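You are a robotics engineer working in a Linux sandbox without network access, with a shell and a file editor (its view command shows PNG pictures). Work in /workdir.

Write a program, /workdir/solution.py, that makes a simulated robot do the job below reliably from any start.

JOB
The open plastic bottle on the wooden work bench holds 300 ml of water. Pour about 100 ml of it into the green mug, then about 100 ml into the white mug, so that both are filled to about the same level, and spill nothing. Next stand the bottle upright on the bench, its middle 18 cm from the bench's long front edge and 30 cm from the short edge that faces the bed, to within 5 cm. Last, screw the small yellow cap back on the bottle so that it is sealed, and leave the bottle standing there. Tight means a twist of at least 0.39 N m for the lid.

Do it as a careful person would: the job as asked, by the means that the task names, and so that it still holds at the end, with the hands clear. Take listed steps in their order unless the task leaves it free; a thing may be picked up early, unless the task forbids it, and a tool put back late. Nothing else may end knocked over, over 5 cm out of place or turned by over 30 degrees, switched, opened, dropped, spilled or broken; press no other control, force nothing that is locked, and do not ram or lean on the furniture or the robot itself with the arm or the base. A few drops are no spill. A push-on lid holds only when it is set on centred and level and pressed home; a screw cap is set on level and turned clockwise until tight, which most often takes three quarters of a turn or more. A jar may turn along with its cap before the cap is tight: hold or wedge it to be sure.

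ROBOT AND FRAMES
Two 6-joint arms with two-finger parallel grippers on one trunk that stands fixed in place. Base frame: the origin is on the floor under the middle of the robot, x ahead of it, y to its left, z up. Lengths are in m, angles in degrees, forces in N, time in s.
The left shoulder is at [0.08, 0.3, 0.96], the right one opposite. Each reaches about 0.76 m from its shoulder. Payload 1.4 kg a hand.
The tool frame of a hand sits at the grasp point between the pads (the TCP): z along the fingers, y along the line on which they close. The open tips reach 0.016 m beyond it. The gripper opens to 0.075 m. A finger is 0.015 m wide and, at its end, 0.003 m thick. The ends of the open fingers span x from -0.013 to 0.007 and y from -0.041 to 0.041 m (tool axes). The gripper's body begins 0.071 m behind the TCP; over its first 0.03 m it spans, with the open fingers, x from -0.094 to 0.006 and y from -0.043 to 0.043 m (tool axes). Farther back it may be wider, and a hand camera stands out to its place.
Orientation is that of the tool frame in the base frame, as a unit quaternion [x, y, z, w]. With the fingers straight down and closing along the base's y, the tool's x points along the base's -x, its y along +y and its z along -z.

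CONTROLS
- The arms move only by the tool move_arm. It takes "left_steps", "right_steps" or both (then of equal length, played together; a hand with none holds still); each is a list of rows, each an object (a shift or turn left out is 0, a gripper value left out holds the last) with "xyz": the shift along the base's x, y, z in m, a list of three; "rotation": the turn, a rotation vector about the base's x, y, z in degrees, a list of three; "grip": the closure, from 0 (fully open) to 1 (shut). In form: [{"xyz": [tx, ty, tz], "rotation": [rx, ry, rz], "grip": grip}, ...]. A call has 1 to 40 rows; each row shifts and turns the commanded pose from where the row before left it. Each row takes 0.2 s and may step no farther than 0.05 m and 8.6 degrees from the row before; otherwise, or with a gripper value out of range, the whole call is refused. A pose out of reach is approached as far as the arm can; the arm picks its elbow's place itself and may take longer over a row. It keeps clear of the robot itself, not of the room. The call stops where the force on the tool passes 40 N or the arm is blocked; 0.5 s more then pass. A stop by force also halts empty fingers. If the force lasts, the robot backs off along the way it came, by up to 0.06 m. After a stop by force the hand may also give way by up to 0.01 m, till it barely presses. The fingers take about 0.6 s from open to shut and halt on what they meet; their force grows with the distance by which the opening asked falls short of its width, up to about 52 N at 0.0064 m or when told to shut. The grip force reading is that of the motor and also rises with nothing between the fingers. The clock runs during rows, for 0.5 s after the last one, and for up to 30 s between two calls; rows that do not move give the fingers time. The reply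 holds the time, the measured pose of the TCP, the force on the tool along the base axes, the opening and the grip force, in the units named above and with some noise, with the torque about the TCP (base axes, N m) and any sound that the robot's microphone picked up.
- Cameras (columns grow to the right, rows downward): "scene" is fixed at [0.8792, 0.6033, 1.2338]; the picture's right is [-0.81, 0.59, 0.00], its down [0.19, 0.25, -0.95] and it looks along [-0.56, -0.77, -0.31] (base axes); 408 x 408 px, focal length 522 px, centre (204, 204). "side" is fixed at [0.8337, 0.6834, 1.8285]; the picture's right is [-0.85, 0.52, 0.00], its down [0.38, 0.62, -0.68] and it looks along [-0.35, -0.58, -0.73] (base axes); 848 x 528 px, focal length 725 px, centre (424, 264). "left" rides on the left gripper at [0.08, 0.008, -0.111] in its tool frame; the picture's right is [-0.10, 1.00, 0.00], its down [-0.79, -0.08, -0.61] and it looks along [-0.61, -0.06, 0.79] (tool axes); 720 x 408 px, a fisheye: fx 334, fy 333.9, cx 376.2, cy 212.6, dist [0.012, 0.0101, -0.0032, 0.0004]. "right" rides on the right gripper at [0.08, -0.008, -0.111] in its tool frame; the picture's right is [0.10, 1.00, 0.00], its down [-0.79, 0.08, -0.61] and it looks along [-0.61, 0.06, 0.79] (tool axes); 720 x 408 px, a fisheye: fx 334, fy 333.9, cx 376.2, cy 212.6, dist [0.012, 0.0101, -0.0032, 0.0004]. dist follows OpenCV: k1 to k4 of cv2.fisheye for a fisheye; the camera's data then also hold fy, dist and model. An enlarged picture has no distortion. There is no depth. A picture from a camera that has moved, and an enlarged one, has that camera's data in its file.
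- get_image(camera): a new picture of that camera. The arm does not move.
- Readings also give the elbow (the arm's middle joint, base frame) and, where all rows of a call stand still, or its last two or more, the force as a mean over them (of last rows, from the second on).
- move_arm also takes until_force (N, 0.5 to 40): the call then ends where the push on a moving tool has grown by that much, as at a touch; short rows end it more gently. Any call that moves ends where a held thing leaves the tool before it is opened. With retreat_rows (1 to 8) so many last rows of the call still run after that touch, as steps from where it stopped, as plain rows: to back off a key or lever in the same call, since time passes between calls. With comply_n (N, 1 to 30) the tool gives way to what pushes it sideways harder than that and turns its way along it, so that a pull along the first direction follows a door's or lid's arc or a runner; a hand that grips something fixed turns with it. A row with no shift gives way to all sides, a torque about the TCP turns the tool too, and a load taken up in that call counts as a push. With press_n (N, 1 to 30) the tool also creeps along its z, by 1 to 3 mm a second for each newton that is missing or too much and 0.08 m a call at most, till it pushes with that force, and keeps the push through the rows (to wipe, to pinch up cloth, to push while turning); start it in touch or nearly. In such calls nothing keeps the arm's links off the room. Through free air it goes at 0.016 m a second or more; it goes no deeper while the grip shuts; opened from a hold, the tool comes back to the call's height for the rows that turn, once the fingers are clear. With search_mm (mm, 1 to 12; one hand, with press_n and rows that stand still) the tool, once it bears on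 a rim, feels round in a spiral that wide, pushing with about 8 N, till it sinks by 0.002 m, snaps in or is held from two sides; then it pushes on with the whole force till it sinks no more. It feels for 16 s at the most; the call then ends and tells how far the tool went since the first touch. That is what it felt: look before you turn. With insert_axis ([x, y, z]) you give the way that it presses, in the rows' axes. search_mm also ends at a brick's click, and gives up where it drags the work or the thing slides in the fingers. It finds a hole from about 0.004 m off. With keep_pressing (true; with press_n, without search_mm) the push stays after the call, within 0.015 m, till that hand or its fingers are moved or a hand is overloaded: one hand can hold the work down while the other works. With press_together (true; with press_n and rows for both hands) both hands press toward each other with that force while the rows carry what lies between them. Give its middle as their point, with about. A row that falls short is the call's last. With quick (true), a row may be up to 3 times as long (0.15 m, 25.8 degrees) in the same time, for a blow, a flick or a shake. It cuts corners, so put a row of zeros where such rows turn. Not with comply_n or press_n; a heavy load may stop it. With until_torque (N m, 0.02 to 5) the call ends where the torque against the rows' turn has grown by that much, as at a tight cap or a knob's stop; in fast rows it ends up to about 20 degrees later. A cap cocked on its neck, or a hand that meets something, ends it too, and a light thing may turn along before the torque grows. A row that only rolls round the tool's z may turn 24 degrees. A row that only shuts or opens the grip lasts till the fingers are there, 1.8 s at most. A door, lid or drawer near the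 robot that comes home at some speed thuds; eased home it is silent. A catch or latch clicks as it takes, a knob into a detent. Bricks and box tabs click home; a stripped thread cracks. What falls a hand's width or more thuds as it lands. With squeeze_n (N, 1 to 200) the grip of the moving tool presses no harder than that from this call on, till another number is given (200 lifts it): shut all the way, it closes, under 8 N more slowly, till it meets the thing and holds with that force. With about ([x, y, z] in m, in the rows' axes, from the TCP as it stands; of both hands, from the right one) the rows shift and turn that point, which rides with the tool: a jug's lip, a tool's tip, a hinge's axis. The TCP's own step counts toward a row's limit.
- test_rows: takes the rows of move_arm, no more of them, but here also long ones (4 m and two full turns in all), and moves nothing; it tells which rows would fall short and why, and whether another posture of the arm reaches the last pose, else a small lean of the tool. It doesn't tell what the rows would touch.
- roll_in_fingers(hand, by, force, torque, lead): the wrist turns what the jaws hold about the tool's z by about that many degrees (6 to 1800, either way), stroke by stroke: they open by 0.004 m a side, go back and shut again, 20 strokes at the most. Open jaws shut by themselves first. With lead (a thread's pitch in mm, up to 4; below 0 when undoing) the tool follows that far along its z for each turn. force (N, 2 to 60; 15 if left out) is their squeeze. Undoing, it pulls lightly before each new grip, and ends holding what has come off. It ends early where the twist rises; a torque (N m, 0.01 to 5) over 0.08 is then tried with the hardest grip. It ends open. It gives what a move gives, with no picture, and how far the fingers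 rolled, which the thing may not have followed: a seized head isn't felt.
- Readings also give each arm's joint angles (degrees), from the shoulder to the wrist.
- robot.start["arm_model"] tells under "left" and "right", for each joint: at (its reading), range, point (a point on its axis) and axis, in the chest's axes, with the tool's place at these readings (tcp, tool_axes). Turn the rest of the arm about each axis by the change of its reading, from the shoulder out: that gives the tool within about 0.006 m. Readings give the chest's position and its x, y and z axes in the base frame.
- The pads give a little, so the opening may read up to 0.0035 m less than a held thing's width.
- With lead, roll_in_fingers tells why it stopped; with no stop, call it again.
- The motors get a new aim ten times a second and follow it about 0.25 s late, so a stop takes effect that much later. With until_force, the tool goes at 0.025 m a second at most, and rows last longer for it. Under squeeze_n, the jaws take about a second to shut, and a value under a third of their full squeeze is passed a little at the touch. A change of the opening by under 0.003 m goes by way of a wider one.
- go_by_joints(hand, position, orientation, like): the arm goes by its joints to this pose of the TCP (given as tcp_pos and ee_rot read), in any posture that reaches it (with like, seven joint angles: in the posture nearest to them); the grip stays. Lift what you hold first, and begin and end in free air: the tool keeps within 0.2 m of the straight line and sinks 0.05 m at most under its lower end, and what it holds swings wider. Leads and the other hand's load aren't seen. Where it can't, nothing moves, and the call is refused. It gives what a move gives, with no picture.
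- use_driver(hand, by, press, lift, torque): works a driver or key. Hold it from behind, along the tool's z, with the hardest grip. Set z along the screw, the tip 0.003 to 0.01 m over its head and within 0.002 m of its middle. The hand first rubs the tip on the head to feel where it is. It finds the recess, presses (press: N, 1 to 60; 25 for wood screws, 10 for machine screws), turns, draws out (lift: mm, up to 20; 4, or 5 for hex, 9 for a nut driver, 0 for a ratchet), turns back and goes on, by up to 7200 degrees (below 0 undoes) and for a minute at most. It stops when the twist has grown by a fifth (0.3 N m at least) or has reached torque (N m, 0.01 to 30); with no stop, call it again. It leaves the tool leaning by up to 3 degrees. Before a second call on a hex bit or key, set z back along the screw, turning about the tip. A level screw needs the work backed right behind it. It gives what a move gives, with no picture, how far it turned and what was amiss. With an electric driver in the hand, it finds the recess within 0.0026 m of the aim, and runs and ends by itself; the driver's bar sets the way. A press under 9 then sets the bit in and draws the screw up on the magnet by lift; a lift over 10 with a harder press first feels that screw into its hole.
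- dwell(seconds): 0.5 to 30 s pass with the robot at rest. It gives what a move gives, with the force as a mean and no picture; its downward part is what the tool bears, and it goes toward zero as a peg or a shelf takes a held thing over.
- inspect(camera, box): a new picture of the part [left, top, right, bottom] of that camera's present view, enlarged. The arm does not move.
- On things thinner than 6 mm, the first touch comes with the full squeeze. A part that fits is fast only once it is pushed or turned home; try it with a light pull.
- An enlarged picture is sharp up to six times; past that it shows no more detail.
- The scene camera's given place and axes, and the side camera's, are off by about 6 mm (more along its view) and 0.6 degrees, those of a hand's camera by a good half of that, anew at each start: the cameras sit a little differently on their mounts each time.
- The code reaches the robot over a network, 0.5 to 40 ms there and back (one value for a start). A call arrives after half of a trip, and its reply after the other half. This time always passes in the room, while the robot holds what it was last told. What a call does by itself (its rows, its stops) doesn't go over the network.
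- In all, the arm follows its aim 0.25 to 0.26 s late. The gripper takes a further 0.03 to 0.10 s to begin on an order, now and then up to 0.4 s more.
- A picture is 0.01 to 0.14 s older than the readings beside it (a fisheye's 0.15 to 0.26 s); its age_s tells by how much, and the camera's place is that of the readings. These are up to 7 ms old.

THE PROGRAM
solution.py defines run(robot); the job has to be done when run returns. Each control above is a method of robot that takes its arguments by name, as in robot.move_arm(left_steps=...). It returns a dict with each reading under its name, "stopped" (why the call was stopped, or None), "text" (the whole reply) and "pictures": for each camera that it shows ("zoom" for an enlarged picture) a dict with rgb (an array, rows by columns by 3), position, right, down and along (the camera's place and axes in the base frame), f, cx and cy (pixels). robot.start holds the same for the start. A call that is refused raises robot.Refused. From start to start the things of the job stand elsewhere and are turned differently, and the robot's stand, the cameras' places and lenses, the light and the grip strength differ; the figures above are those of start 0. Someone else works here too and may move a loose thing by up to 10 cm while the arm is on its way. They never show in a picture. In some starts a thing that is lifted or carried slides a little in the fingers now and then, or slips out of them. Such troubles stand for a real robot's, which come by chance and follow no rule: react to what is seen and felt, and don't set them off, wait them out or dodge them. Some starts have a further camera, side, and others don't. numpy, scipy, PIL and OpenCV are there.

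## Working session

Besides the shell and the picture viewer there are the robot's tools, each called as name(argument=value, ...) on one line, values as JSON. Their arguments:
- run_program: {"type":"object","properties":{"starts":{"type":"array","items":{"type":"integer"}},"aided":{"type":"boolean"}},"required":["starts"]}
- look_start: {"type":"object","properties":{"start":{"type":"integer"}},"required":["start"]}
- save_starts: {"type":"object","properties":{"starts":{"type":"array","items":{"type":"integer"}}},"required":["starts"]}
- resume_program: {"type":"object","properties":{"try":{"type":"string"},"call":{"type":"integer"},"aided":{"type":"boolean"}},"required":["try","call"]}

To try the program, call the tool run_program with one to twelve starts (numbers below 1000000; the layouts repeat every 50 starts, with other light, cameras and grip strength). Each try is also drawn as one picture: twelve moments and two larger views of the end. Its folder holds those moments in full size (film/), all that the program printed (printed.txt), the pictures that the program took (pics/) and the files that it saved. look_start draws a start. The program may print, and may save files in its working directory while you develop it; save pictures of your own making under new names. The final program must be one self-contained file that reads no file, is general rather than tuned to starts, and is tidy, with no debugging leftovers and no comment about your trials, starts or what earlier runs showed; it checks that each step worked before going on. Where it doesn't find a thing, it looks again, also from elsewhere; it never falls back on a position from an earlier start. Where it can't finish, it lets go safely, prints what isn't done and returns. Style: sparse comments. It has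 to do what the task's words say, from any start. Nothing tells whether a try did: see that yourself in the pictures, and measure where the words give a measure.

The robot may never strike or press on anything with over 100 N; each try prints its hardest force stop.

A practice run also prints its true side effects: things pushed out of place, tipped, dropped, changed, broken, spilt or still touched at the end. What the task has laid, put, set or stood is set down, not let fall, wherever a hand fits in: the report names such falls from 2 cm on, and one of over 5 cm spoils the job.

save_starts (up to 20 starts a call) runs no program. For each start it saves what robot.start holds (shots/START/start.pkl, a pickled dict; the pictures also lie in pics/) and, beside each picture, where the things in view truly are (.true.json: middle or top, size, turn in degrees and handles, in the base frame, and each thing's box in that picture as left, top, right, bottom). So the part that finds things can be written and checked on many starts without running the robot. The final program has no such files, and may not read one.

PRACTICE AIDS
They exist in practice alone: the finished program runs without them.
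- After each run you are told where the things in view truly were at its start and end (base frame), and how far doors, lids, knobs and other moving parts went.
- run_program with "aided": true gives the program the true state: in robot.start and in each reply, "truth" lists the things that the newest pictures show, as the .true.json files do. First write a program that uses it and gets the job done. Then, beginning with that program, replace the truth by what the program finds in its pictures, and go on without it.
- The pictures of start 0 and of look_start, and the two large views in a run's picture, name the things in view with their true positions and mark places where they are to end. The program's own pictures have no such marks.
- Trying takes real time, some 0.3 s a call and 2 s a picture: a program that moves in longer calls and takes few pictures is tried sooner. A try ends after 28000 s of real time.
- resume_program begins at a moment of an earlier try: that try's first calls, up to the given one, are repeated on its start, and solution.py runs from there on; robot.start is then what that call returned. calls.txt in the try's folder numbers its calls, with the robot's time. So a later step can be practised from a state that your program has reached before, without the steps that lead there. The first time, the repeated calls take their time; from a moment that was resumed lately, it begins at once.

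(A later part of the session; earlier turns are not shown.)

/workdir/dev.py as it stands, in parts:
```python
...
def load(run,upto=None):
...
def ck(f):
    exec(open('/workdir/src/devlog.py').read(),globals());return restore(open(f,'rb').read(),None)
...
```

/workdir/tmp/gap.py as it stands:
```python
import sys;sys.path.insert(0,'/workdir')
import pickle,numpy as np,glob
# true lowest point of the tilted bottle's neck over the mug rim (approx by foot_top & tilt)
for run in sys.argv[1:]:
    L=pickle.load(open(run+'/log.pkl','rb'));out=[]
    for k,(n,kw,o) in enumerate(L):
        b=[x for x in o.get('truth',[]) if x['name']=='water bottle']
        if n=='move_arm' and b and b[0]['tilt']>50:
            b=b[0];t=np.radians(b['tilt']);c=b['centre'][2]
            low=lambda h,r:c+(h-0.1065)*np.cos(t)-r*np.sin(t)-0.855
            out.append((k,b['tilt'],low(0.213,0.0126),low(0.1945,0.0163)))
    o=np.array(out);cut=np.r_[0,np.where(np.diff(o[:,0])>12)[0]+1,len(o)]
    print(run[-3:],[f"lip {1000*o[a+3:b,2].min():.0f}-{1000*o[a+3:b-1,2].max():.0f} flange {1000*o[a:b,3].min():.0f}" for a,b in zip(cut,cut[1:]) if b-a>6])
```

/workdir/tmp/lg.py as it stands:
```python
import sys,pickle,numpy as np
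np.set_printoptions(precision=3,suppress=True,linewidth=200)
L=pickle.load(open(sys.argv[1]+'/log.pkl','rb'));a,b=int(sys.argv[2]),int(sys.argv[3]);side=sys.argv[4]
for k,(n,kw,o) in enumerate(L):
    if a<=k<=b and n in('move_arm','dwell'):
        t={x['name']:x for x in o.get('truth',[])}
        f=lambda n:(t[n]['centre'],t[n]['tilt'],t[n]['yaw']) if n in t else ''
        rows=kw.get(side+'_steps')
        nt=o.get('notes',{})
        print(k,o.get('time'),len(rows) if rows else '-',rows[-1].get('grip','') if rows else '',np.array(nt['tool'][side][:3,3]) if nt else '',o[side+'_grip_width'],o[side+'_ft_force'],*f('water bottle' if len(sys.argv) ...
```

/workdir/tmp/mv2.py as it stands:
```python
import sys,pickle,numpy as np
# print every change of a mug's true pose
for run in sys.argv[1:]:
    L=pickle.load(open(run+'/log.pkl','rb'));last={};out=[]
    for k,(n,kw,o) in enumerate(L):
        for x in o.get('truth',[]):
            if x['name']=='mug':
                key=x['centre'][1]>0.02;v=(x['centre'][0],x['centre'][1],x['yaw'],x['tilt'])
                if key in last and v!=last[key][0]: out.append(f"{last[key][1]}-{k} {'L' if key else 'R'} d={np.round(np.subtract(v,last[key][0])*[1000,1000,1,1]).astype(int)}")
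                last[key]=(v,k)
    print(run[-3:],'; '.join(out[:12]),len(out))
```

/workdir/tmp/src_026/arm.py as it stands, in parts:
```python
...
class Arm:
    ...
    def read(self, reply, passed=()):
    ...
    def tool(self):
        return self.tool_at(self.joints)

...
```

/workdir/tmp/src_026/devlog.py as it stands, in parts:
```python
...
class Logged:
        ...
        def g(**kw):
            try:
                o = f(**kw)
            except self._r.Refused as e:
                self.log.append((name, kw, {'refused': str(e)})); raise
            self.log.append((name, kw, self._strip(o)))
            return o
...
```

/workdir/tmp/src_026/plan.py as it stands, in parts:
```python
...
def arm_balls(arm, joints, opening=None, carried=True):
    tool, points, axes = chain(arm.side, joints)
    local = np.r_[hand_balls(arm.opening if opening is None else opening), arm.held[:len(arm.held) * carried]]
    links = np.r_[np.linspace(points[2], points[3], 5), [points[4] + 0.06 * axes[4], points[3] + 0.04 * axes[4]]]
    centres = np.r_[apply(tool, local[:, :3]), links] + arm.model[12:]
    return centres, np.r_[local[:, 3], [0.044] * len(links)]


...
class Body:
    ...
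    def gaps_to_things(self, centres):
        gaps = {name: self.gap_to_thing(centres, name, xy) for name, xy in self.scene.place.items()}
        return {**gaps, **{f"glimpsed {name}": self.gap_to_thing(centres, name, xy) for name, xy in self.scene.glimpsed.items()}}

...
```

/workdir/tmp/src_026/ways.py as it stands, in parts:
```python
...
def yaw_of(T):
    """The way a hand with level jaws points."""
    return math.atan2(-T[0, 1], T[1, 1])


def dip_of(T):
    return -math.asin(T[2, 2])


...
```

run_program(starts=[218,223,225,226,227,228,230,231,232,233,235,237], aided=true)

```text
start 218: the program ran to its end; ended at 535 s after 475 calls; force stops 0; side effects: none; picture: runs/026_start218/film.png
truly, at the start (base frame, m): water bottle middle [0.444, 0.077, 0.866], turned -59.0 degrees; mug middle [0.411, 0.238, 0.807], turned -67.0 degrees; mug middle [0.406, -0.183, 0.807], turned -94.0 degrees; front of the bench top [0.36, 0.45, 0.76], turned -90.0 degrees; purple sleep mask middle [0.601, 0.28, 0.763], its own corners [[0.569, 0.355, 0.763], [0.541, 0.224, 0.763], [0.628, 0.208, 0.763], [0.655, 0.335, 0.763]], 91% lying open; lid middle [0.59, 0.08, 0.766], turned -90.0 degrees; purple sleep mask middle [0.596, 0.55, 0.763], its own corners [[0.54, 0.61, 0.763], [0.559, 0.478, 0.763], [0.646, 0.491, 0.763], [0.628, 0.62, 0.763]], 91% lying open; blue sleep mask middle [0.748, 0.217, 0.768], its own corners [[0.797, 0.219, 0.763], [0.797, 0.219, 0.768], [0.712, 0.24, 0.768], [0.712, 0.241, 0.763]], 46% lying open
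truly, at the end (base frame, m): water bottle middle [0.409, 0.005, 0.866], turned -93.0 degrees; mug middle [0.411, 0.238, 0.807], turned -67.0 degrees; mug middle [0.406, -0.183, 0.807], turned -94.0 degrees; front of the bench top [0.36, 0.45, 0.76], turned -90.0 degrees; lid middle [0.409, 0.005, 0.97], turned -45.0 degrees
truly, parts that move: upper mask drawer slides from 0 (shut) to 170 (open) mm: 0 at the start, 0 to 0 on the way, 0 at the end; lower mask drawer slides from 0 (shut) to 170 (open) mm: 0 at the start, 0 to 0 on the way, 0 at the end
Trouble: the bottle has slipped in the fingers.
The green mug holds about 102 ml, going by its waterline.
The white mug holds about 103 ml, going by its waterline.
The cap is tight, at a twist of about 0.73 N m.
The bottle stands 0.4 cm from its place.

start 223: the program ran to its end; ended at 464 s after 413 calls; force stops 0; side effects: none; picture: runs/026_start223/film.png
truly, at the start (base frame, m): water bottle middle [0.536, -0.122, 0.866], turned 53.0 degrees; mug middle [0.447, 0.224, 0.807], turned 110.0 degrees; mug middle [0.449, -0.319, 0.807], turned 162.0 degrees; front of the bench top [0.41, 0.35, 0.76], turned -90.0 degrees; purple sleep mask middle [0.651, 0.18, 0.763], its own corners [[0.619, 0.255, 0.763], [0.591, 0.124, 0.763], [0.678, 0.108, 0.763], [0.705, 0.235, 0.763]], 91% lying open; purple sleep mask middle [0.646, 0.45, 0.763], its own corners [[0.59, 0.51, 0.763], [0.609, 0.378, 0.763], [0.696, 0.391, 0.763], [0.678, 0.52, 0.763]], 91% lying open; lid middle [0.64, -0.02, 0.766], turned -90.0 degrees
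truly, at the end (base frame, m): water bottle middle [0.463, -0.095, 0.866], turned 78.0 degrees; mug middle [0.447, 0.224, 0.807], turned 110.0 degrees; mug middle [0.449, -0.319, 0.807], turned 162.0 degrees; front of the bench top [0.41, 0.35, 0.76], turned -90.0 degrees; lid middle [0.463, -0.095, 0.97], turned -20.0 degrees
truly, parts that move: upper mask drawer slides from 0 (shut) to 170 (open) mm: 0 at the start, 0 to 0 on the way, 0 at the end; lower mask drawer slides from 0 (shut) to 170 (open) mm: 0 at the start, 0 to 0 on the way, 0 at the end
The green mug holds about 99 ml, going by its waterline.
The white mug holds about 97 ml, going by its waterline.
The cap is tight, at a twist of about 0.70 N m.
The bottle stands 0.5 cm from its place.

start 225: the program ran to its end; ended at 411 s after 386 calls; force stops 0; side effects: none; picture: runs/026_start225/film.png
truly, at the start (base frame, m): water bottle middle [0.579, -0.064, 0.866], turned 98.0 degrees; mug middle [0.505, 0.277, 0.807], turned 160.0 degrees; mug middle [0.465, -0.184, 0.807], turned 108.0 degrees; front of the bench top [0.46, 0.45, 0.76], turned -90.0 degrees; purple sleep mask middle [0.701, 0.28, 0.763], its own corners [[0.669, 0.355, 0.763], [0.641, 0.224, 0.763], [0.728, 0.208, 0.763], [0.755, 0.335, 0.763]], 91% lying open; lid middle [0.69, 0.08, 0.766], turned -90.0 degrees; purple sleep mask middle [0.696, 0.55, 0.763], its own corners [[0.64, 0.61, 0.763], [0.659, 0.478, 0.763], [0.746, 0.491, 0.763], [0.728, 0.62, 0.763]], 91% lying open
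truly, at the end (base frame, m): water bottle middle [0.514, 0.003, 0.866], turned 89.0 degrees; mug middle [0.505, 0.277, 0.807], turned 160.0 degrees; mug middle [0.465, -0.184, 0.807], turned 108.0 degrees; front of the bench top [0.46, 0.45, 0.76], turned -90.0 degrees; lid middle [0.514, 0.003, 0.97], turned -42.0 degrees
truly, parts that move: right bench drawer slides from 0 (shut) to 390 (open) mm: 0 at the start, 0 to 0 on the way, 0 at the end; upper mask drawer slides from 0 (shut) to 170 (open) mm: 0 at the start, 0 to 0 on the way, 0 at the end; lower mask drawer slides from 0 (shut) to 170 (open) mm: 0 at the start, 0 to 0 on the way, 0 at the end
The green mug holds about 100 ml, going by its waterline.
The white mug holds about 104 ml, going by its waterline.
The cap is tight, at a twist of about 0.72 N m.
The bottle stands 0.6 cm from its place.

start 226: the program ran to its end; ended at 419 s after 391 calls; force stops 0; side effects: none; picture: runs/026_start226/film.png
truly, at the start (base frame, m): water bottle middle [0.468, 0.083, 0.866], turned 75.0 degrees; mug middle [0.369, 0.174, 0.807], turned 87.0 degrees; mug middle [0.399, -0.161, 0.807], turned -112.0 degrees; front of the bench top [0.36, 0.45, 0.76], turned -90.0 degrees; purple sleep mask middle [0.601, 0.28, 0.763], its own corners [[0.569, 0.355, 0.763], [0.541, 0.224, 0.763], [0.628, 0.208, 0.763], [0.655, 0.335, 0.763]], 91% lying open; right bench drawer middle [0.478, 0.229, 0.646], slid to 0.0 (shut 0.0, open 0.39); lid middle [0.59, 0.08, 0.766], turned -90.0 degrees; purple sleep mask middle [0.596, 0.55, 0.763], its own corners [[0.54, 0.61, 0.763], [0.559, 0.478, 0.763], [0.646, 0.491, 0.763], [0.628, 0.62, 0.763]], 91% lying open; blue sleep mask middle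 [0.748, 0.217, 0.768], its own corners [[0.797, 0.219, 0.763], [0.797, 0.219, 0.768], [0.712, 0.24, 0.768], [0.712, 0.241, 0.763]], 46% lying open
truly, at the end (base frame, m): water bottle middle [0.417, -0.001, 0.866], turned 57.0 degrees; mug middle [0.369, 0.174, 0.807], turned 87.0 degrees; mug middle [0.399, -0.161, 0.807], turned -112.0 degrees; front of the bench top [0.36, 0.45, 0.76], turned -90.0 degrees; lid middle [0.417, -0.001, 0.97], turned -28.0 degrees; purple sleep mask middle [0.601, 0.28, 0.763], its own corners [[0.569, 0.355, 0.763], [0.541, 0.224, 0.763], [0.628, 0.208, 0.763], [0.655, 0.335, 0.763]], 91% lying open
truly, parts that move: right bench drawer slides from 0 (shut) to 390 (open) mm: 0 at the start, 0 to 0 on the way, 0 at the end; upper mask drawer slides from 0 (shut) to 170 (open) mm: 0 at the start, 0 to 0 on the way, 0 at the end; lower mask drawer slides from 0 (shut) to 170 (open) mm: 0 at the start, 0 to 0 on the way, 0 at the end
The green mug holds about 104 ml, going by its waterline.
The white mug holds about 108 ml, going by its waterline.
The cap is tight, at a twist of about 0.75 N m.
The bottle stands 0.8 cm from its place.

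start 227: the program ran to its end; ended at 402 s after 367 calls; force stops 0; side effects: none; picture: runs/026_start227/film.png
truly, at the start (base frame, m): water bottle middle [0.535, -0.083, 0.866], turned 150.0 degrees; mug middle [0.356, 0.266, 0.807], turned 116.0 degrees; mug middle [0.54, -0.263, 0.807], turned -14.0 degrees; front of the bench top [0.41, 0.4, 0.76], turned -90.0 degrees; purple sleep mask middle [0.651, 0.23, 0.763], its own corners [[0.619, 0.305, 0.763], [0.591, 0.174, 0.763], [0.678, 0.158, 0.763], [0.705, 0.285, 0.763]], 91% lying open; purple sleep mask middle [0.646, 0.5, 0.763], its own corners [[0.59, 0.56, 0.763], [0.609, 0.428, 0.763], [0.696, 0.441, 0.763], [0.678, 0.57, 0.763]], 91% lying open; lid middle [0.64, 0.03, 0.766], turned -90.0 degrees; blue sleep mask middle [0.798, 0.167, 0.768], its own corners [[0.847, 0.169, 0.763], [0.847, 0.169, 0.768], [0.762, 0.19, 0.768], [0.762, 0.191, 0.763]], 46% lying open
truly, at the end (base frame, m): water bottle middle [0.465, -0.05, 0.866], turned 166.0 degrees; mug middle [0.356, 0.266, 0.807], turned 116.0 degrees; mug middle [0.54, -0.263, 0.807], turned -14.0 degrees; front of the bench top [0.41, 0.4, 0.76], turned -90.0 degrees; lid middle [0.465, -0.05, 0.97], turned -30.0 degrees
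truly, parts that move: upper mask drawer slides from 0 (shut) to 170 (open) mm: 0 at the start, 0 to 0 on the way, 0 at the end; lower mask drawer slides from 0 (shut) to 170 (open) mm: 0 at the start, 0 to 0 on the way, 0 at the end
The green mug holds about 101 ml, going by its waterline.
The white mug holds about 101 ml, going by its waterline.
The cap is tight, at a twist of about 0.73 N m.
The bottle stands 0.6 cm from its place.

start 228: the program ran to its end; ended at 408 s after 373 calls; force stops 0; side effects: none; picture: runs/026_start228/film.png
truly, at the start (base frame, m): water bottle middle [0.496, 0.074, 0.866], turned 10.0 degrees; mug middle [0.527, 0.247, 0.807], turned 87.0 degrees; mug middle [0.57, -0.111, 0.807], turned -82.0 degrees; front of the bench top [0.46, 0.45, 0.76], turned -90.0 degrees; purple sleep mask middle [0.701, 0.28, 0.763], its own corners [[0.669, 0.355, 0.763], [0.641, 0.224, 0.763], [0.728, 0.208, 0.763], [0.755, 0.335, 0.763]], 91% lying open; lid middle [0.69, 0.08, 0.766], turned -90.0 degrees; purple sleep mask middle [0.696, 0.55, 0.763], its own corners [[0.64, 0.61, 0.763], [0.659, 0.478, 0.763], [0.746, 0.491, 0.763], [0.728, 0.62, 0.763]], 91% lying open
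truly, at the end (base frame, m): water bottle middle [0.515, 0.002, 0.866], turned 4.0 degrees; mug middle [0.527, 0.247, 0.807], turned 87.0 degrees; mug middle [0.57, -0.111, 0.807], turned -82.0 degrees; front of the bench top [0.46, 0.45, 0.76], turned -90.0 degrees; lid middle [0.515, 0.002, 0.97], turned -37.0 degrees
truly, parts that move: right bench drawer slides from 0 (shut) to 390 (open) mm: 0 at the start, 0 to 0 on the way, 0 at the end; upper mask drawer slides from 0 (shut) to 170 (open) mm: 0 at the start, 0 to 0 on the way, 0 at the end; lower mask drawer slides from 0 (shut) to 170 (open) mm: 0 at the start, 0 to 0 on the way, 0 at the end
The green mug holds about 100 ml, going by its waterline.
The white mug holds about 98 ml, going by its waterline.
The cap is tight, at a twist of about 0.74 N m.
The bottle stands 0.5 cm from its place.

start 230: the program ran to its end; ended at 480 s after 418 calls; force stops 0; side effects: none; picture: runs/026_start230/film.png
truly, at the start (base frame, m): water bottle middle [0.542, -0.155, 0.866], turned -15.0 degrees; mug middle [0.531, 0.071, 0.807], turned -144.0 degrees; mug middle [0.418, -0.219, 0.807], turned -103.0 degrees; front of the bench top [0.46, 0.4, 0.76], turned -90.0 degrees; purple sleep mask middle [0.701, 0.23, 0.763], its own corners [[0.669, 0.305, 0.763], [0.641, 0.174, 0.763], [0.728, 0.158, 0.763], [0.755, 0.285, 0.763]], 91% lying open; purple sleep mask middle [0.696, 0.5, 0.763], its own corners [[0.64, 0.56, 0.763], [0.659, 0.428, 0.763], [0.746, 0.441, 0.763], [0.728, 0.57, 0.763]], 91% lying open; lid middle [0.69, 0.03, 0.766], turned -90.0 degrees
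truly, at the end (base frame, m): water bottle middle [0.513, -0.049, 0.866], turned 35.0 degrees; mug middle [0.531, 0.071, 0.807], turned -144.0 degrees; mug middle [0.419, -0.22, 0.807], turned -108.0 degrees; front of the bench top [0.46, 0.4, 0.76], turned -90.0 degrees; lid middle [0.513, -0.049, 0.97], turned 25.0 degrees
truly, parts that move: upper mask drawer slides from 0 (shut) to 170 (open) mm: 0 at the start, 0 to 0 on the way, 0 at the end; lower mask drawer slides from 0 (shut) to 170 (open) mm: 0 at the start, 0 to 0 on the way, 0 at the end; right bench drawer slides from 0 (shut) to 390 (open) mm: 0 at the start, 0 to 0 on the way, 0 at the end
The green mug holds about 99 ml, going by its waterline.
The white mug holds about 100 ml, going by its waterline.
Trouble: the cap does not show where it was.
The cap is tight, at a twist of about 0.76 N m.
The bottle stands 0.4 cm from its place.

start 231: the program ran to its end; ended at 532 s after 452 calls; force stops 0; side effects: none; picture: runs/026_start231/film.png
truly, at the start (base frame, m): water bottle middle [0.52, -0.052, 0.866], turned 160.0 degrees; mug middle [0.376, 0.184, 0.807], turned 12.0 degrees; mug middle [0.482, -0.262, 0.807], turned -41.0 degrees; front of the bench top [0.41, 0.35, 0.76], turned -90.0 degrees; purple sleep mask middle [0.651, 0.18, 0.763], its own corners [[0.619, 0.255, 0.763], [0.591, 0.124, 0.763], [0.678, 0.108, 0.763], [0.705, 0.235, 0.763]], 91% lying open; purple sleep mask middle [0.646, 0.45, 0.763], its own corners [[0.59, 0.51, 0.763], [0.609, 0.378, 0.763], [0.696, 0.391, 0.763], [0.678, 0.52, 0.763]], 91% lying open; lid middle [0.64, -0.02, 0.766], turned -90.0 degrees
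truly, at the end (base frame, m): water bottle middle [0.462, -0.1, 0.866], turned 122.0 degrees; mug middle [0.468, 0.184, 0.807], turned 9.0 degrees; mug middle [0.482, -0.262, 0.807], turned -41.0 degrees; front of the bench top [0.41, 0.35, 0.76], turned -90.0 degrees; lid middle [0.462, -0.1, 0.97], turned -23.0 degrees
truly, parts that move: upper mask drawer slides from 0 (shut) to 170 (open) mm: 0 at the start, 0 to 0 on the way, 0 at the end; lower mask drawer slides from 0 (shut) to 170 (open) mm: 0 at the start, 0 to 0 on the way, 0 at the end
Trouble: the green mug does not show where it was.
Trouble: the bottle has slipped in the fingers.
The green mug holds about 104 ml, going by its waterline.
The white mug holds about 100 ml, going by its waterline.
The cap is tight, at a twist of about 0.71 N m.
The bottle stands 0.2 cm from its place.

start 232: the program ran to its end; ended at 446 s after 390 calls; force stops 0; side effects: none; picture: runs/026_start232/film.png
truly, at the start (base frame, m): water bottle middle [0.478, 0.064, 0.866], turned 121.0 degrees; mug middle [0.331, 0.161, 0.807], turned 115.0 degrees; mug middle [0.395, -0.143, 0.807], turned 52.0 degrees; front of the bench top [0.36, 0.45, 0.76], turned -90.0 degrees; purple sleep mask middle [0.601, 0.28, 0.763], its own corners [[0.569, 0.355, 0.763], [0.541, 0.224, 0.763], [0.628, 0.208, 0.763], [0.655, 0.335, 0.763]], 91% lying open; lid middle [0.59, 0.08, 0.766], turned -90.0 degrees; purple sleep mask middle [0.596, 0.55, 0.763], its own corners [[0.54, 0.61, 0.763], [0.559, 0.478, 0.763], [0.646, 0.491, 0.763], [0.628, 0.62, 0.763]], 91% lying open; blue sleep mask middle [0.748, 0.217, 0.768], its own corners [[0.797, 0.219, 0.763], [0.797, 0.219, 0.768], [0.712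, 0.24, 0.768], [0.712, 0.241, 0.763]], 46% lying open
truly, at the end (base frame, m): water bottle middle [0.411, 0.0, 0.866], turned -148.0 degrees; mug middle [0.331, 0.161, 0.807], turned 115.0 degrees; mug middle [0.395, -0.143, 0.807], turned 52.0 degrees; front of the bench top [0.36, 0.45, 0.76], turned -90.0 degrees; lid middle [0.411, 0.0, 0.97], turned -48.0 degrees; purple sleep mask middle [0.601, 0.28, 0.763], its own corners [[0.569, 0.355, 0.763], [0.541, 0.224, 0.763], [0.628, 0.208, 0.763], [0.655, 0.335, 0.763]], 91% lying open
truly, parts that move: upper mask drawer slides from 0 (shut) to 170 (open) mm: 0 at the start, 0 to 0 on the way, 0 at the end; lower mask drawer slides from 0 (shut) to 170 (open) mm: 0 at the start, 0 to 0 on the way, 0 at the end
The green mug holds about 97 ml, going by its waterline.
The white mug holds about 102 ml, going by its waterline.
The cap is tight, at a twist of about 0.75 N m.
The bottle stands 0.1 cm from its place.

start 233: the program ran to its end; ended at 570 s after 539 calls; force stops 0; side effects: none; picture: runs/026_start233/film.png
truly, at the start (base frame, m): water bottle middle [0.53, 0.117, 0.866], turned 12.0 degrees; mug middle [0.467, 0.237, 0.807], turned 83.0 degrees; mug middle [0.453, -0.213, 0.807], turned -88.0 degrees; front of the bench top [0.41, 0.45, 0.76], turned -90.0 degrees; purple sleep mask middle [0.651, 0.28, 0.763], its own corners [[0.619, 0.355, 0.763], [0.591, 0.224, 0.763], [0.678, 0.208, 0.763], [0.705, 0.335, 0.763]], 91% lying open; lid middle [0.64, 0.08, 0.766], turned -90.0 degrees; purple sleep mask middle [0.646, 0.55, 0.763], its own corners [[0.59, 0.61, 0.763], [0.609, 0.478, 0.763], [0.696, 0.491, 0.763], [0.678, 0.62, 0.763]], 91% lying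 open; blue sleep mask middle [0.798, 0.217, 0.768], its own corners [[0.847, 0.219, 0.763], [0.847, 0.219, 0.768], [0.762, 0.24, 0.768], [0.762, 0.241, 0.763]], 46% lying open
truly, at the end (base frame, m): water bottle middle [0.456, -0.004, 0.866], turned 10.0 degrees; mug middle [0.467, 0.237, 0.807], turned 83.0 degrees; mug middle [0.453, -0.213, 0.807], turned -88.0 degrees; front of the bench top [0.41, 0.45, 0.76], turned -90.0 degrees; lid middle [0.456, -0.004, 0.97], turned -44.0 degrees
truly, parts that move: right bench drawer slides from 0 (shut) to 390 (open) mm: 0 at the start, 0 to 0 on the way, 0 at the end; upper mask drawer slides from 0 (shut) to 170 (open) mm: 0 at the start, 0 to 0 on the way, 0 at the end; lower mask drawer slides from 0 (shut) to 170 (open) mm: 0 at the start, 0 to 0 on the way, 0 at the end
Trouble: the bottle has slipped in the fingers.
Trouble: the bottle has slipped in the fingers.
Trouble: the bottle has slipped in the fingers.
The green mug holds about 102 ml, going by its waterline.
The white mug holds about 105 ml, going by its waterline.
The cap is tight, at a twist of about 0.72 N m.
The bottle stands 0.7 cm from its place.

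start 235: the program ran to its end; ended at 540 s after 475 calls; force stops 0; side effects: none; picture: runs/026_start235/film.png
truly, at the start (base frame, m): water bottle middle [0.577, 0.097, 0.866], turned -18.0 degrees; mug middle [0.55, 0.29, 0.807], turned -133.0 degrees; mug middle [0.589, -0.153, 0.807], turned -24.0 degrees; front of the bench top [0.46, 0.45, 0.76], turned -90.0 degrees; purple sleep mask middle [0.701, 0.28, 0.763], its own corners [[0.669, 0.355, 0.763], [0.641, 0.224, 0.763], [0.728, 0.208, 0.763], [0.755, 0.335, 0.763]], 91% lying open; lid middle [0.69, 0.08, 0.766], turned -90.0 degrees; purple sleep mask middle [0.696, 0.55, 0.763], its own corners [[0.64, 0.61, 0.763], [0.659, 0.478, 0.763], [0.746, 0.491, 0.763], [0.728, 0.62, 0.763]], 91% lying open
truly, at the end (base frame, m): water bottle middle [0.49, 0.023, 0.866], turned -68.0 degrees; mug middle [0.55, 0.29, 0.807], turned -133.0 degrees; mug middle [0.525, -0.076, 0.807], turned -18.0 degrees; front of the bench top [0.46, 0.45, 0.76], turned -90.0 degrees; lid middle [0.49, 0.023, 0.97], turned -40.0 degrees
truly, parts that move: right bench drawer slides from 0 (shut) to 390 (open) mm: 0 at the start, 0 to 0 on the way, 0 at the end; upper mask drawer slides from 0 (shut) to 170 (open) mm: 0 at the start, 0 to 0 on the way, 0 at the end; lower mask drawer slides from 0 (shut) to 170 (open) mm: 0 at the start, 0 to 0 on the way, 0 at the end
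The green mug holds about 105 ml, going by its waterline.
Trouble: the white mug does not show where it was.
The white mug holds about 106 ml, going by its waterline.
The cap is tight, at a twist of about 0.72 N m.
The bottle stands 3.1 cm from its place.

start 237: the program ran to its end; ended at 480 s after 391 calls; force stops 0; side effects: none; picture: runs/026_start237/film.png
truly, at the start (base frame, m): water bottle middle [0.476, 0.053, 0.866], turned 112.0 degrees; mug middle [0.28, 0.106, 0.807], turned -113.0 degrees; mug middle [0.369, -0.2, 0.807], turned 68.0 degrees; front of the bench top [0.36, 0.4, 0.76], turned -90.0 degrees; purple sleep mask middle [0.601, 0.23, 0.763], its own corners [[0.569, 0.305, 0.763], [0.541, 0.174, 0.763], [0.628, 0.158, 0.763], [0.655, 0.285, 0.763]], 91% lying open; purple sleep mask middle [0.596, 0.5, 0.763], its own corners [[0.54, 0.56, 0.763], [0.559, 0.428, 0.763], [0.646, 0.441, 0.763], [0.628, 0.57, 0.763]], 91% lying open; lid middle [0.59, 0.03, 0.766], turned -90.0 degrees; blue sleep mask middle [0.748, 0.167, 0.768], its own corners [[0.797, 0.169, 0.763], [0.797, 0.169, 0.768], [0.712, 0.19, 0.768], [0.712, 0.191, 0.763]], 46% lying open; lint roller middle [0.75, 0.59, 0.786], turned -86.0 degrees
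truly, at the end (base frame, m): water bottle middle [0.407, -0.055, 0.866], turned 41.0 degrees; mug middle [0.317, 0.16, 0.807], turned -104.0 degrees; mug middle [0.369, -0.2, 0.807], turned 68.0 degrees; front of the bench top [0.36, 0.4, 0.76], turned -90.0 degrees; lid middle [0.407, -0.055, 0.97], turned -39.0 degrees; purple sleep mask middle [0.601, 0.23, 0.763], its own corners [[0.569, 0.305, 0.763], [0.541, 0.174, 0.763], [0.628, 0.158, 0.763], [0.655, 0.285, 0.763]], 91% lying open
truly, parts that move: upper mask drawer slides from 0 (shut) to 170 (open) mm: 0 at the start, 0 to 0 on the way, 0 at the end; lower mask drawer slides from 0 (shut) to 170 (open) mm: 0 at the start, 0 to 0 on the way, 0 at the end
Trouble: the green mug does not show where it was.
The green mug holds about 102 ml, going by its waterline.
The white mug holds about 97 ml, going by its waterline.
The cap is tight, at a twist of about 0.68 N m.
The bottle stands 0.8 cm from its place.
```

```bash
cd /workdir; python3 tmp/mv2.py runs/026_start* | grep -v " 0$"; python3 tmp/gap.py runs/026_start230; sed -n '/^fill white/,$p' runs/026_start230/say.txt | grep -vE "^  (level|hold|turn)" | cut -c1-190 | head -44; grep "^  turn" runs/026_start230/say.txt | tail -5 | cut -c1-140; (python3 tmp/w1.py runs/026_start2{18,23,25,26,27,28} > tmp/w1a.txt 2>&1 &) ; python3 tmp/w1.py runs/026_start23? >/dev/null; sleep 12; python3 tmp/w4.py 026
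```

```text
218 166-167 L d=[0 0 1 0]; 168-169 L d=[ 0  0 -1  0] 2
230 414-415 R d=[-2 -7 -5  8]; 416-417 R d=[ 3  6  0 -8] 2
231 61-62 L d=[92 -1  1  0]; 123-124 L d=[ 0  1 -4  0] 2
235 179-180 R d=[-64  77   6   0] 1
237 64-65 L d=[37 54  9  0] 1
230 ['lip 9-21 flange 3', 'lip 4-11 flange -0']
fill white mug left [220.  45.]
  down 0.001 0.0044 <[0.509, -0.05, 0.867] 1 34>
  down 0.006 0.004 <[0.51, -0.05, 0.867] 1 34>
  review 269 2 (0.79, 2) (0.87, 3) (0.66, 2) (0.73, 2)
stood [ 0.5128 -0.0516] <[0.512, -0.051, 0.866] 0 34>
  alarm cap [0.6994 0.0467] (0.57, 22)
TROUBLE 282 303.2 the cap does not show where it was
  review 287 2 (0.76, 2) (0.85, 1) (0.72, 1) (0.66, 2)
  sight label [ 0.5128 -0.0516  0.76  ] [ 0.5115 -0.0514  0.7619] 0.7344 1.0 1
  sight label [ 0.5115 -0.0516  0.76  ] [ 0.5107 -0.0515  0.7625] 0.6719 1.0 1
grip right 0.0601 32.4 <[0.512, -0.051, 0.867] 0 34>
  sight cap [0.6881 0.0276 0.76  ] [0.6932 0.0303 0.7624] 0.775 1.0 1
descend [ 0.0013 -0.9471  0.4687  4.9946  0.9562 -0.9662] [-16.1244  83.7212 -62.1033  18.3832 -32.795   22.3027]
cap left 0.0304 [0.0096 0.     0.0139] 35.0 <[0.694, 0.033, 0.767] 0 -89>
  sight ring [ 0.5107 -0.0518  0.76  ] [ 0.5176 -0.0511  0.7654] 0.7188 1.0 5
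  sight cap [ 0.5172 -0.0517  0.9918] [ 0.5183 -0.053   0.9914] 0.6875 0.7 1
  sight ring [ 0.5173 -0.0509  0.7656] [ 0.5164 -0.0503  0.7653] 0.6719 1.0 1
hover [ 0.5164 -0.051   0.9818] <[0.511, -0.051, 0.984] 0 -72> <[0.512, -0.051, 0.866] 0 34>
press [ 0.5144 -0.0491  0.9714] <[0.509, -0.049, 0.973] 0 -71> <[0.51, -0.049, 0.867] 0 35>
  sight ring [ 0.5165 -0.0504  0.7652] [ 0.5168 -0.0497  0.7649] 0.7344 1.0 1
seat 0.0 0.0074 [ 0.5157 -0.0484  0.9705] <[0.51, -0.05, 0.973] 0 -71> <[0.51, -0.049, 0.867] 0 35>
  sight capped neck [ 0.5163 -0.0491  0.7649] [ 0.5129 -0.049   0.7658] 0.6875 1.0 1
  regrip [ 0.5158 -0.0494  0.9682] 0.0304 58.1 <[0.51, -0.05, 0.973] 0 -71>
  sight capped neck [ 0.5158 -0.0494  0.7652] [ 0.5134 -0.0509  0.7661] 0.7188 1.0 1
  regrip [ 0.5154 -0.0511  0.9687] 0.0304 57.9 <[0.51, -0.051, 0.973] 1 -141>
  sight capped neck [ 0.5154 -0.0511  0.7657] [ 0.5138 -0.0518  0.7656] 0.7188 1.0 1
  regrip [ 0.515  -0.0519  0.9683] 0.03 58.4 <[0.51, -0.053, 0.972] 1 150>
  sight capped neck [ 0.515  -0.0519  0.7653] [ 0.513  -0.0519  0.7662] 0.7188 1.0 1
  regrip [ 0.5148 -0.052   0.9688] 0.0304 58.4 <[0.51, -0.053, 0.971] 2 81>
  review 419 2 (0.78, 3) (0.79, 6) (0.72, 5) -
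  turn 3 49 0.4611 [ 0.55   -0.3723] 0.0304 <[0.51, -0.051, 0.971] 1 35> <[0.512, -0.05, 0.867] 1 35>
  turn 3 52 0.5033 [ 0.5493 -0.4574] 0.0304 <[0.511, -0.051, 0.97] 1 32> <[0.512, -0.05, 0.867] 1 35>
  turn 3 54 0.585 [ 0.6684 -0.5017] 0.0304 <[0.511, -0.051, 0.97] 1 30> <[0.512, -0.05, 0.867] 1 35>
  turn 3 57 0.6427 [ 0.7094 -0.576 ] 0.0304 <[0.512, -0.051, 0.97] 1 27> <[0.513, -0.05, 0.867] 1 35>
  turn 3 60 0.7634 [ 0.8868 -0.64  ] 0.0304 <[0.512, -0.051, 0.97] 1 24> <[0.513, -0.05, 0.867] 0 35>
```

View /workdir/tmp/m.png

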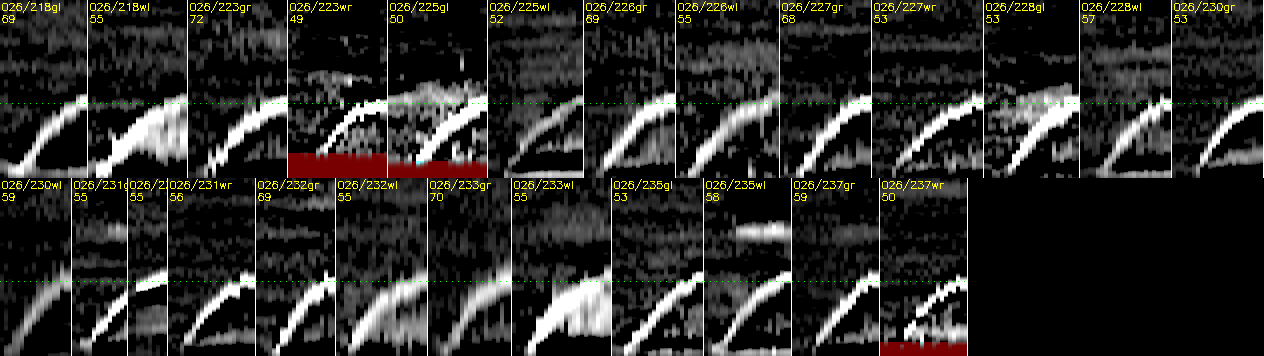

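```bash
cd /workdir; python3 tmp/lg.py runs/026_start230 408 419 right "water bottle" | cut -c1-150; python3 tmp/lg.py runs/026_start230 286 312 right "water bottle" | cut -c1-150; cat > tmp/t32.py <<'E'
import sys;sys.path.insert(0,'/workdir')
import dev
from dev import *
run='runs/026_start230'
job=ck(glob.glob(run+'/ck_step5_*')[0]);dev.say=lambda *a:0
L=pickle.load(open(run+'/log.pkl','rb'));B=job.body;arm=B.arms['right']
print(job.scene.place,{k:deg(v) for k,v in job.scene.handle.items()})
for k in [*range(286,312),*range(411,418)]:
    if L[k][0]!='move_arm' or 'right_steps' not in L[k][1]: continue
    arm.read(L[k][2]);c,r=arm_balls(arm,arm.joints);g=B.gaps_to_things(c)['white mug']-r;i=g.argmin()
    print(k,arm.tool[:3,3],round(deg(yaw_of(arm.tool))),round(deg(dip_of(arm.tool))),round(g[i]*1000),i,c[i],r[i])
E
python3 tmp/t32.py; ls runs/026_start230/film
```

```text
408 460.6 -  [ 0.512 -0.049  0.833] 0.0597 [1.0, 0.9, 0.8] [0.513, -0.05, 0.867] 0 35.0 
409 461.7 -  [ 0.512 -0.049  0.833] 0.0597 [0.0, 0.3, 1.2] [0.513, -0.05, 0.867] 0 35.0 
410 463.5 -  [ 0.512 -0.049  0.833] 0.0597 [-0.4, 0.8, 0.8] [0.513, -0.05, 0.867] 0 35.0 
411 464.2 -  [ 0.512 -0.049  0.833] 0.0597 [1.0, 0.3, 1.4] [0.513, -0.05, 0.867] 0 35.0 
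412 468.6 -  [ 0.513 -0.049  0.833] 0.0597 [-0.1, 0.0, 0.6] [0.512, -0.05, 0.867] 1 35.0 
413 469.4 1  [ 0.512 -0.048  0.833] 0.0597 [1.6, -0.4, -0.9] [0.513, -0.05, 0.867] 0 35.0 
414 470.5 2 0.0 [ 0.512 -0.048  0.833] 0.0749 [1.0, 0.4, -0.1] [0.513, -0.049, 0.866] 0 35.0 
415 474.5 17  [ 0.505 -0.127  0.844] 0.0745 [1.2, 1.5, -2.0] [0.513, -0.049, 0.866] 0 35.0 
417 479.7 23  [ 0.307 -0.296  1.095] 0.0749 [2.3, 0.7, 1.4] [0.513, -0.049, 0.866] 0 35.0 
287 312.1 2 0.0 [ 0.307 -0.296  1.098] 0.0749 [1.0, 1.1, 0.8] [0.512, -0.051, 0.866] 0 34.0 
288 315.1 12  [ 0.439 -0.217  0.987] 0.0749 [-6.0, 0.1, -1.9] [0.512, -0.051, 0.866] 0 34.0 
291 316.6 4  [ 0.473 -0.19   0.941] 0.0749 [-8.1, 0.6, -1.1] [0.512, -0.051, 0.866] 0 34.0 
294 318.2 4  [ 0.497 -0.159  0.893] 0.0749 [-5.2, 0.1, 1.1] [0.512, -0.051, 0.866] 0 34.0 
297 319.7 3  [ 0.511 -0.136  0.856] 0.0749 [-7.8, 2.1, 1.1] [0.512, -0.051, 0.866] 0 34.0 
300 321.1 -   0.0749 [-3.0, 0.7, 2.0] [0.512, -0.051, 0.866] 0 34.0 
302 324.3 13  [ 0.512 -0.095  0.84 ] 0.0749 [-1.6, -1.5, 1.2] [0.512, -0.051, 0.866] 0 34.0 
303 325.1 1  [ 0.509 -0.095  0.829] 0.0749 [0.1, -1.6, 1.5] [0.512, -0.051, 0.866] 0 34.0 
304 326.1 -   0.0749 [-1.7, -1.2, 1.8] [0.512, -0.051, 0.866] 0 34.0 
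306 328.7 10  [ 0.508 -0.051  0.831] 0.0749 [-1.3, -1.1, 0.1] [0.512, -0.051, 0.866] 0 34.0 
307 329.5 1  [ 0.512 -0.049  0.834] 0.0749 [-6.2, -1.3, -1.1] [0.512, -0.051, 0.866] 0 34.0 
308 330.2 1  [ 0.513 -0.049  0.834] 0.0749 [-0.7, -0.6, 0.4] [0.512, -0.051, 0.866] 0 34.0 
309 331.0 1  [ 0.512 -0.049  0.833] 0.0749 [2.4, -0.4, 1.1] [0.512, -0.051, 0.866] 0 34.0 
310 332.3 2 1.0 [ 0.511 -0.049  0.833] 0.0601 [-3.7, -0.4, 0.5] [0.512, -0.051, 0.867] 0 34.0 
311 333.7 -  [ 0.511 -0.049  0.833] 0.0597 [-3.1, 0.2, 1.5] [0.512, -0.051, 0.867] 0 34.0 
312 337.0 -  [ 0.511 -0.049  0.833] 0.0597 [-2.0, 1.2, 1.5] [0.512, -0.051, 0.867] 0 34.0 
{'green mug': array([0.544, 0.082]), 'white mug': array([ 0.422, -0.202]), 'bottle': array([ 0.515, -0.05 ])} {'green mug': np.float64(215.0), 'white mug': np.float64(255.00000000000003)}
287 [ 0.307 -0.296  1.098] 1 67 242 1 [ 0.309 -0.257  1.086] 0.005
288 [ 0.439 -0.217  0.987] 49 53 109 0 [ 0.468 -0.237  0.967] 0.005
291 [ 0.473 -0.19   0.941] 66 43 78 0 [ 0.508 -0.199  0.923] 0.005
294 [ 0.497 -0.159  0.894] 80 33 41 1 [ 0.459 -0.144  0.889] 0.005
297 [ 0.51  -0.136  0.856] 88 23 12 9 [ 0.462 -0.169  0.875] 0.012
302 [ 0.512 -0.095  0.841] 88 22 14 13 [ 0.459 -0.146  0.866] 0.015
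303 [ 0.509 -0.095  0.829] 88 23 11 13 [ 0.456 -0.146  0.856] 0.015
306 [ 0.508 -0.051  0.831] 89 23 23 34 [ 0.504 -0.196  0.798] 0.021
307 [ 0.512 -0.049  0.834] 89 23 27 34 [ 0.509 -0.193  0.802] 0.021
308 [ 0.513 -0.049  0.834] 89 23 28 34 [ 0.509 -0.193  0.802] 0.021
309 [ 0.512 -0.049  0.833] 89 23 27 34 [ 0.508 -0.194  0.801] 0.021
310 [ 0.511 -0.049  0.833] 89 23 27 34 [ 0.508 -0.194  0.801] 0.021
413 [ 0.512 -0.048  0.833] 89 23 28 34 [ 0.509 -0.193  0.801] 0.021
414 [ 0.512 -0.048  0.833] 89 23 27 34 [ 0.508 -0.193  0.801] 0.021
415 [ 0.505 -0.127  0.844] 89 23 2 13 [ 0.453 -0.178  0.872] 0.015
417 [ 0.307 -0.296  1.095] 1 67 239 1 [ 0.308 -0.257  1.083] 0.005
00_0s.png
01_26s.png
02_51s.png
03_76s.png
04_103s.png
05_129s.png
06_163s.png
07_210s.png
08_274s.png
09_346s.png
10_405s.png
11_480s.png
```

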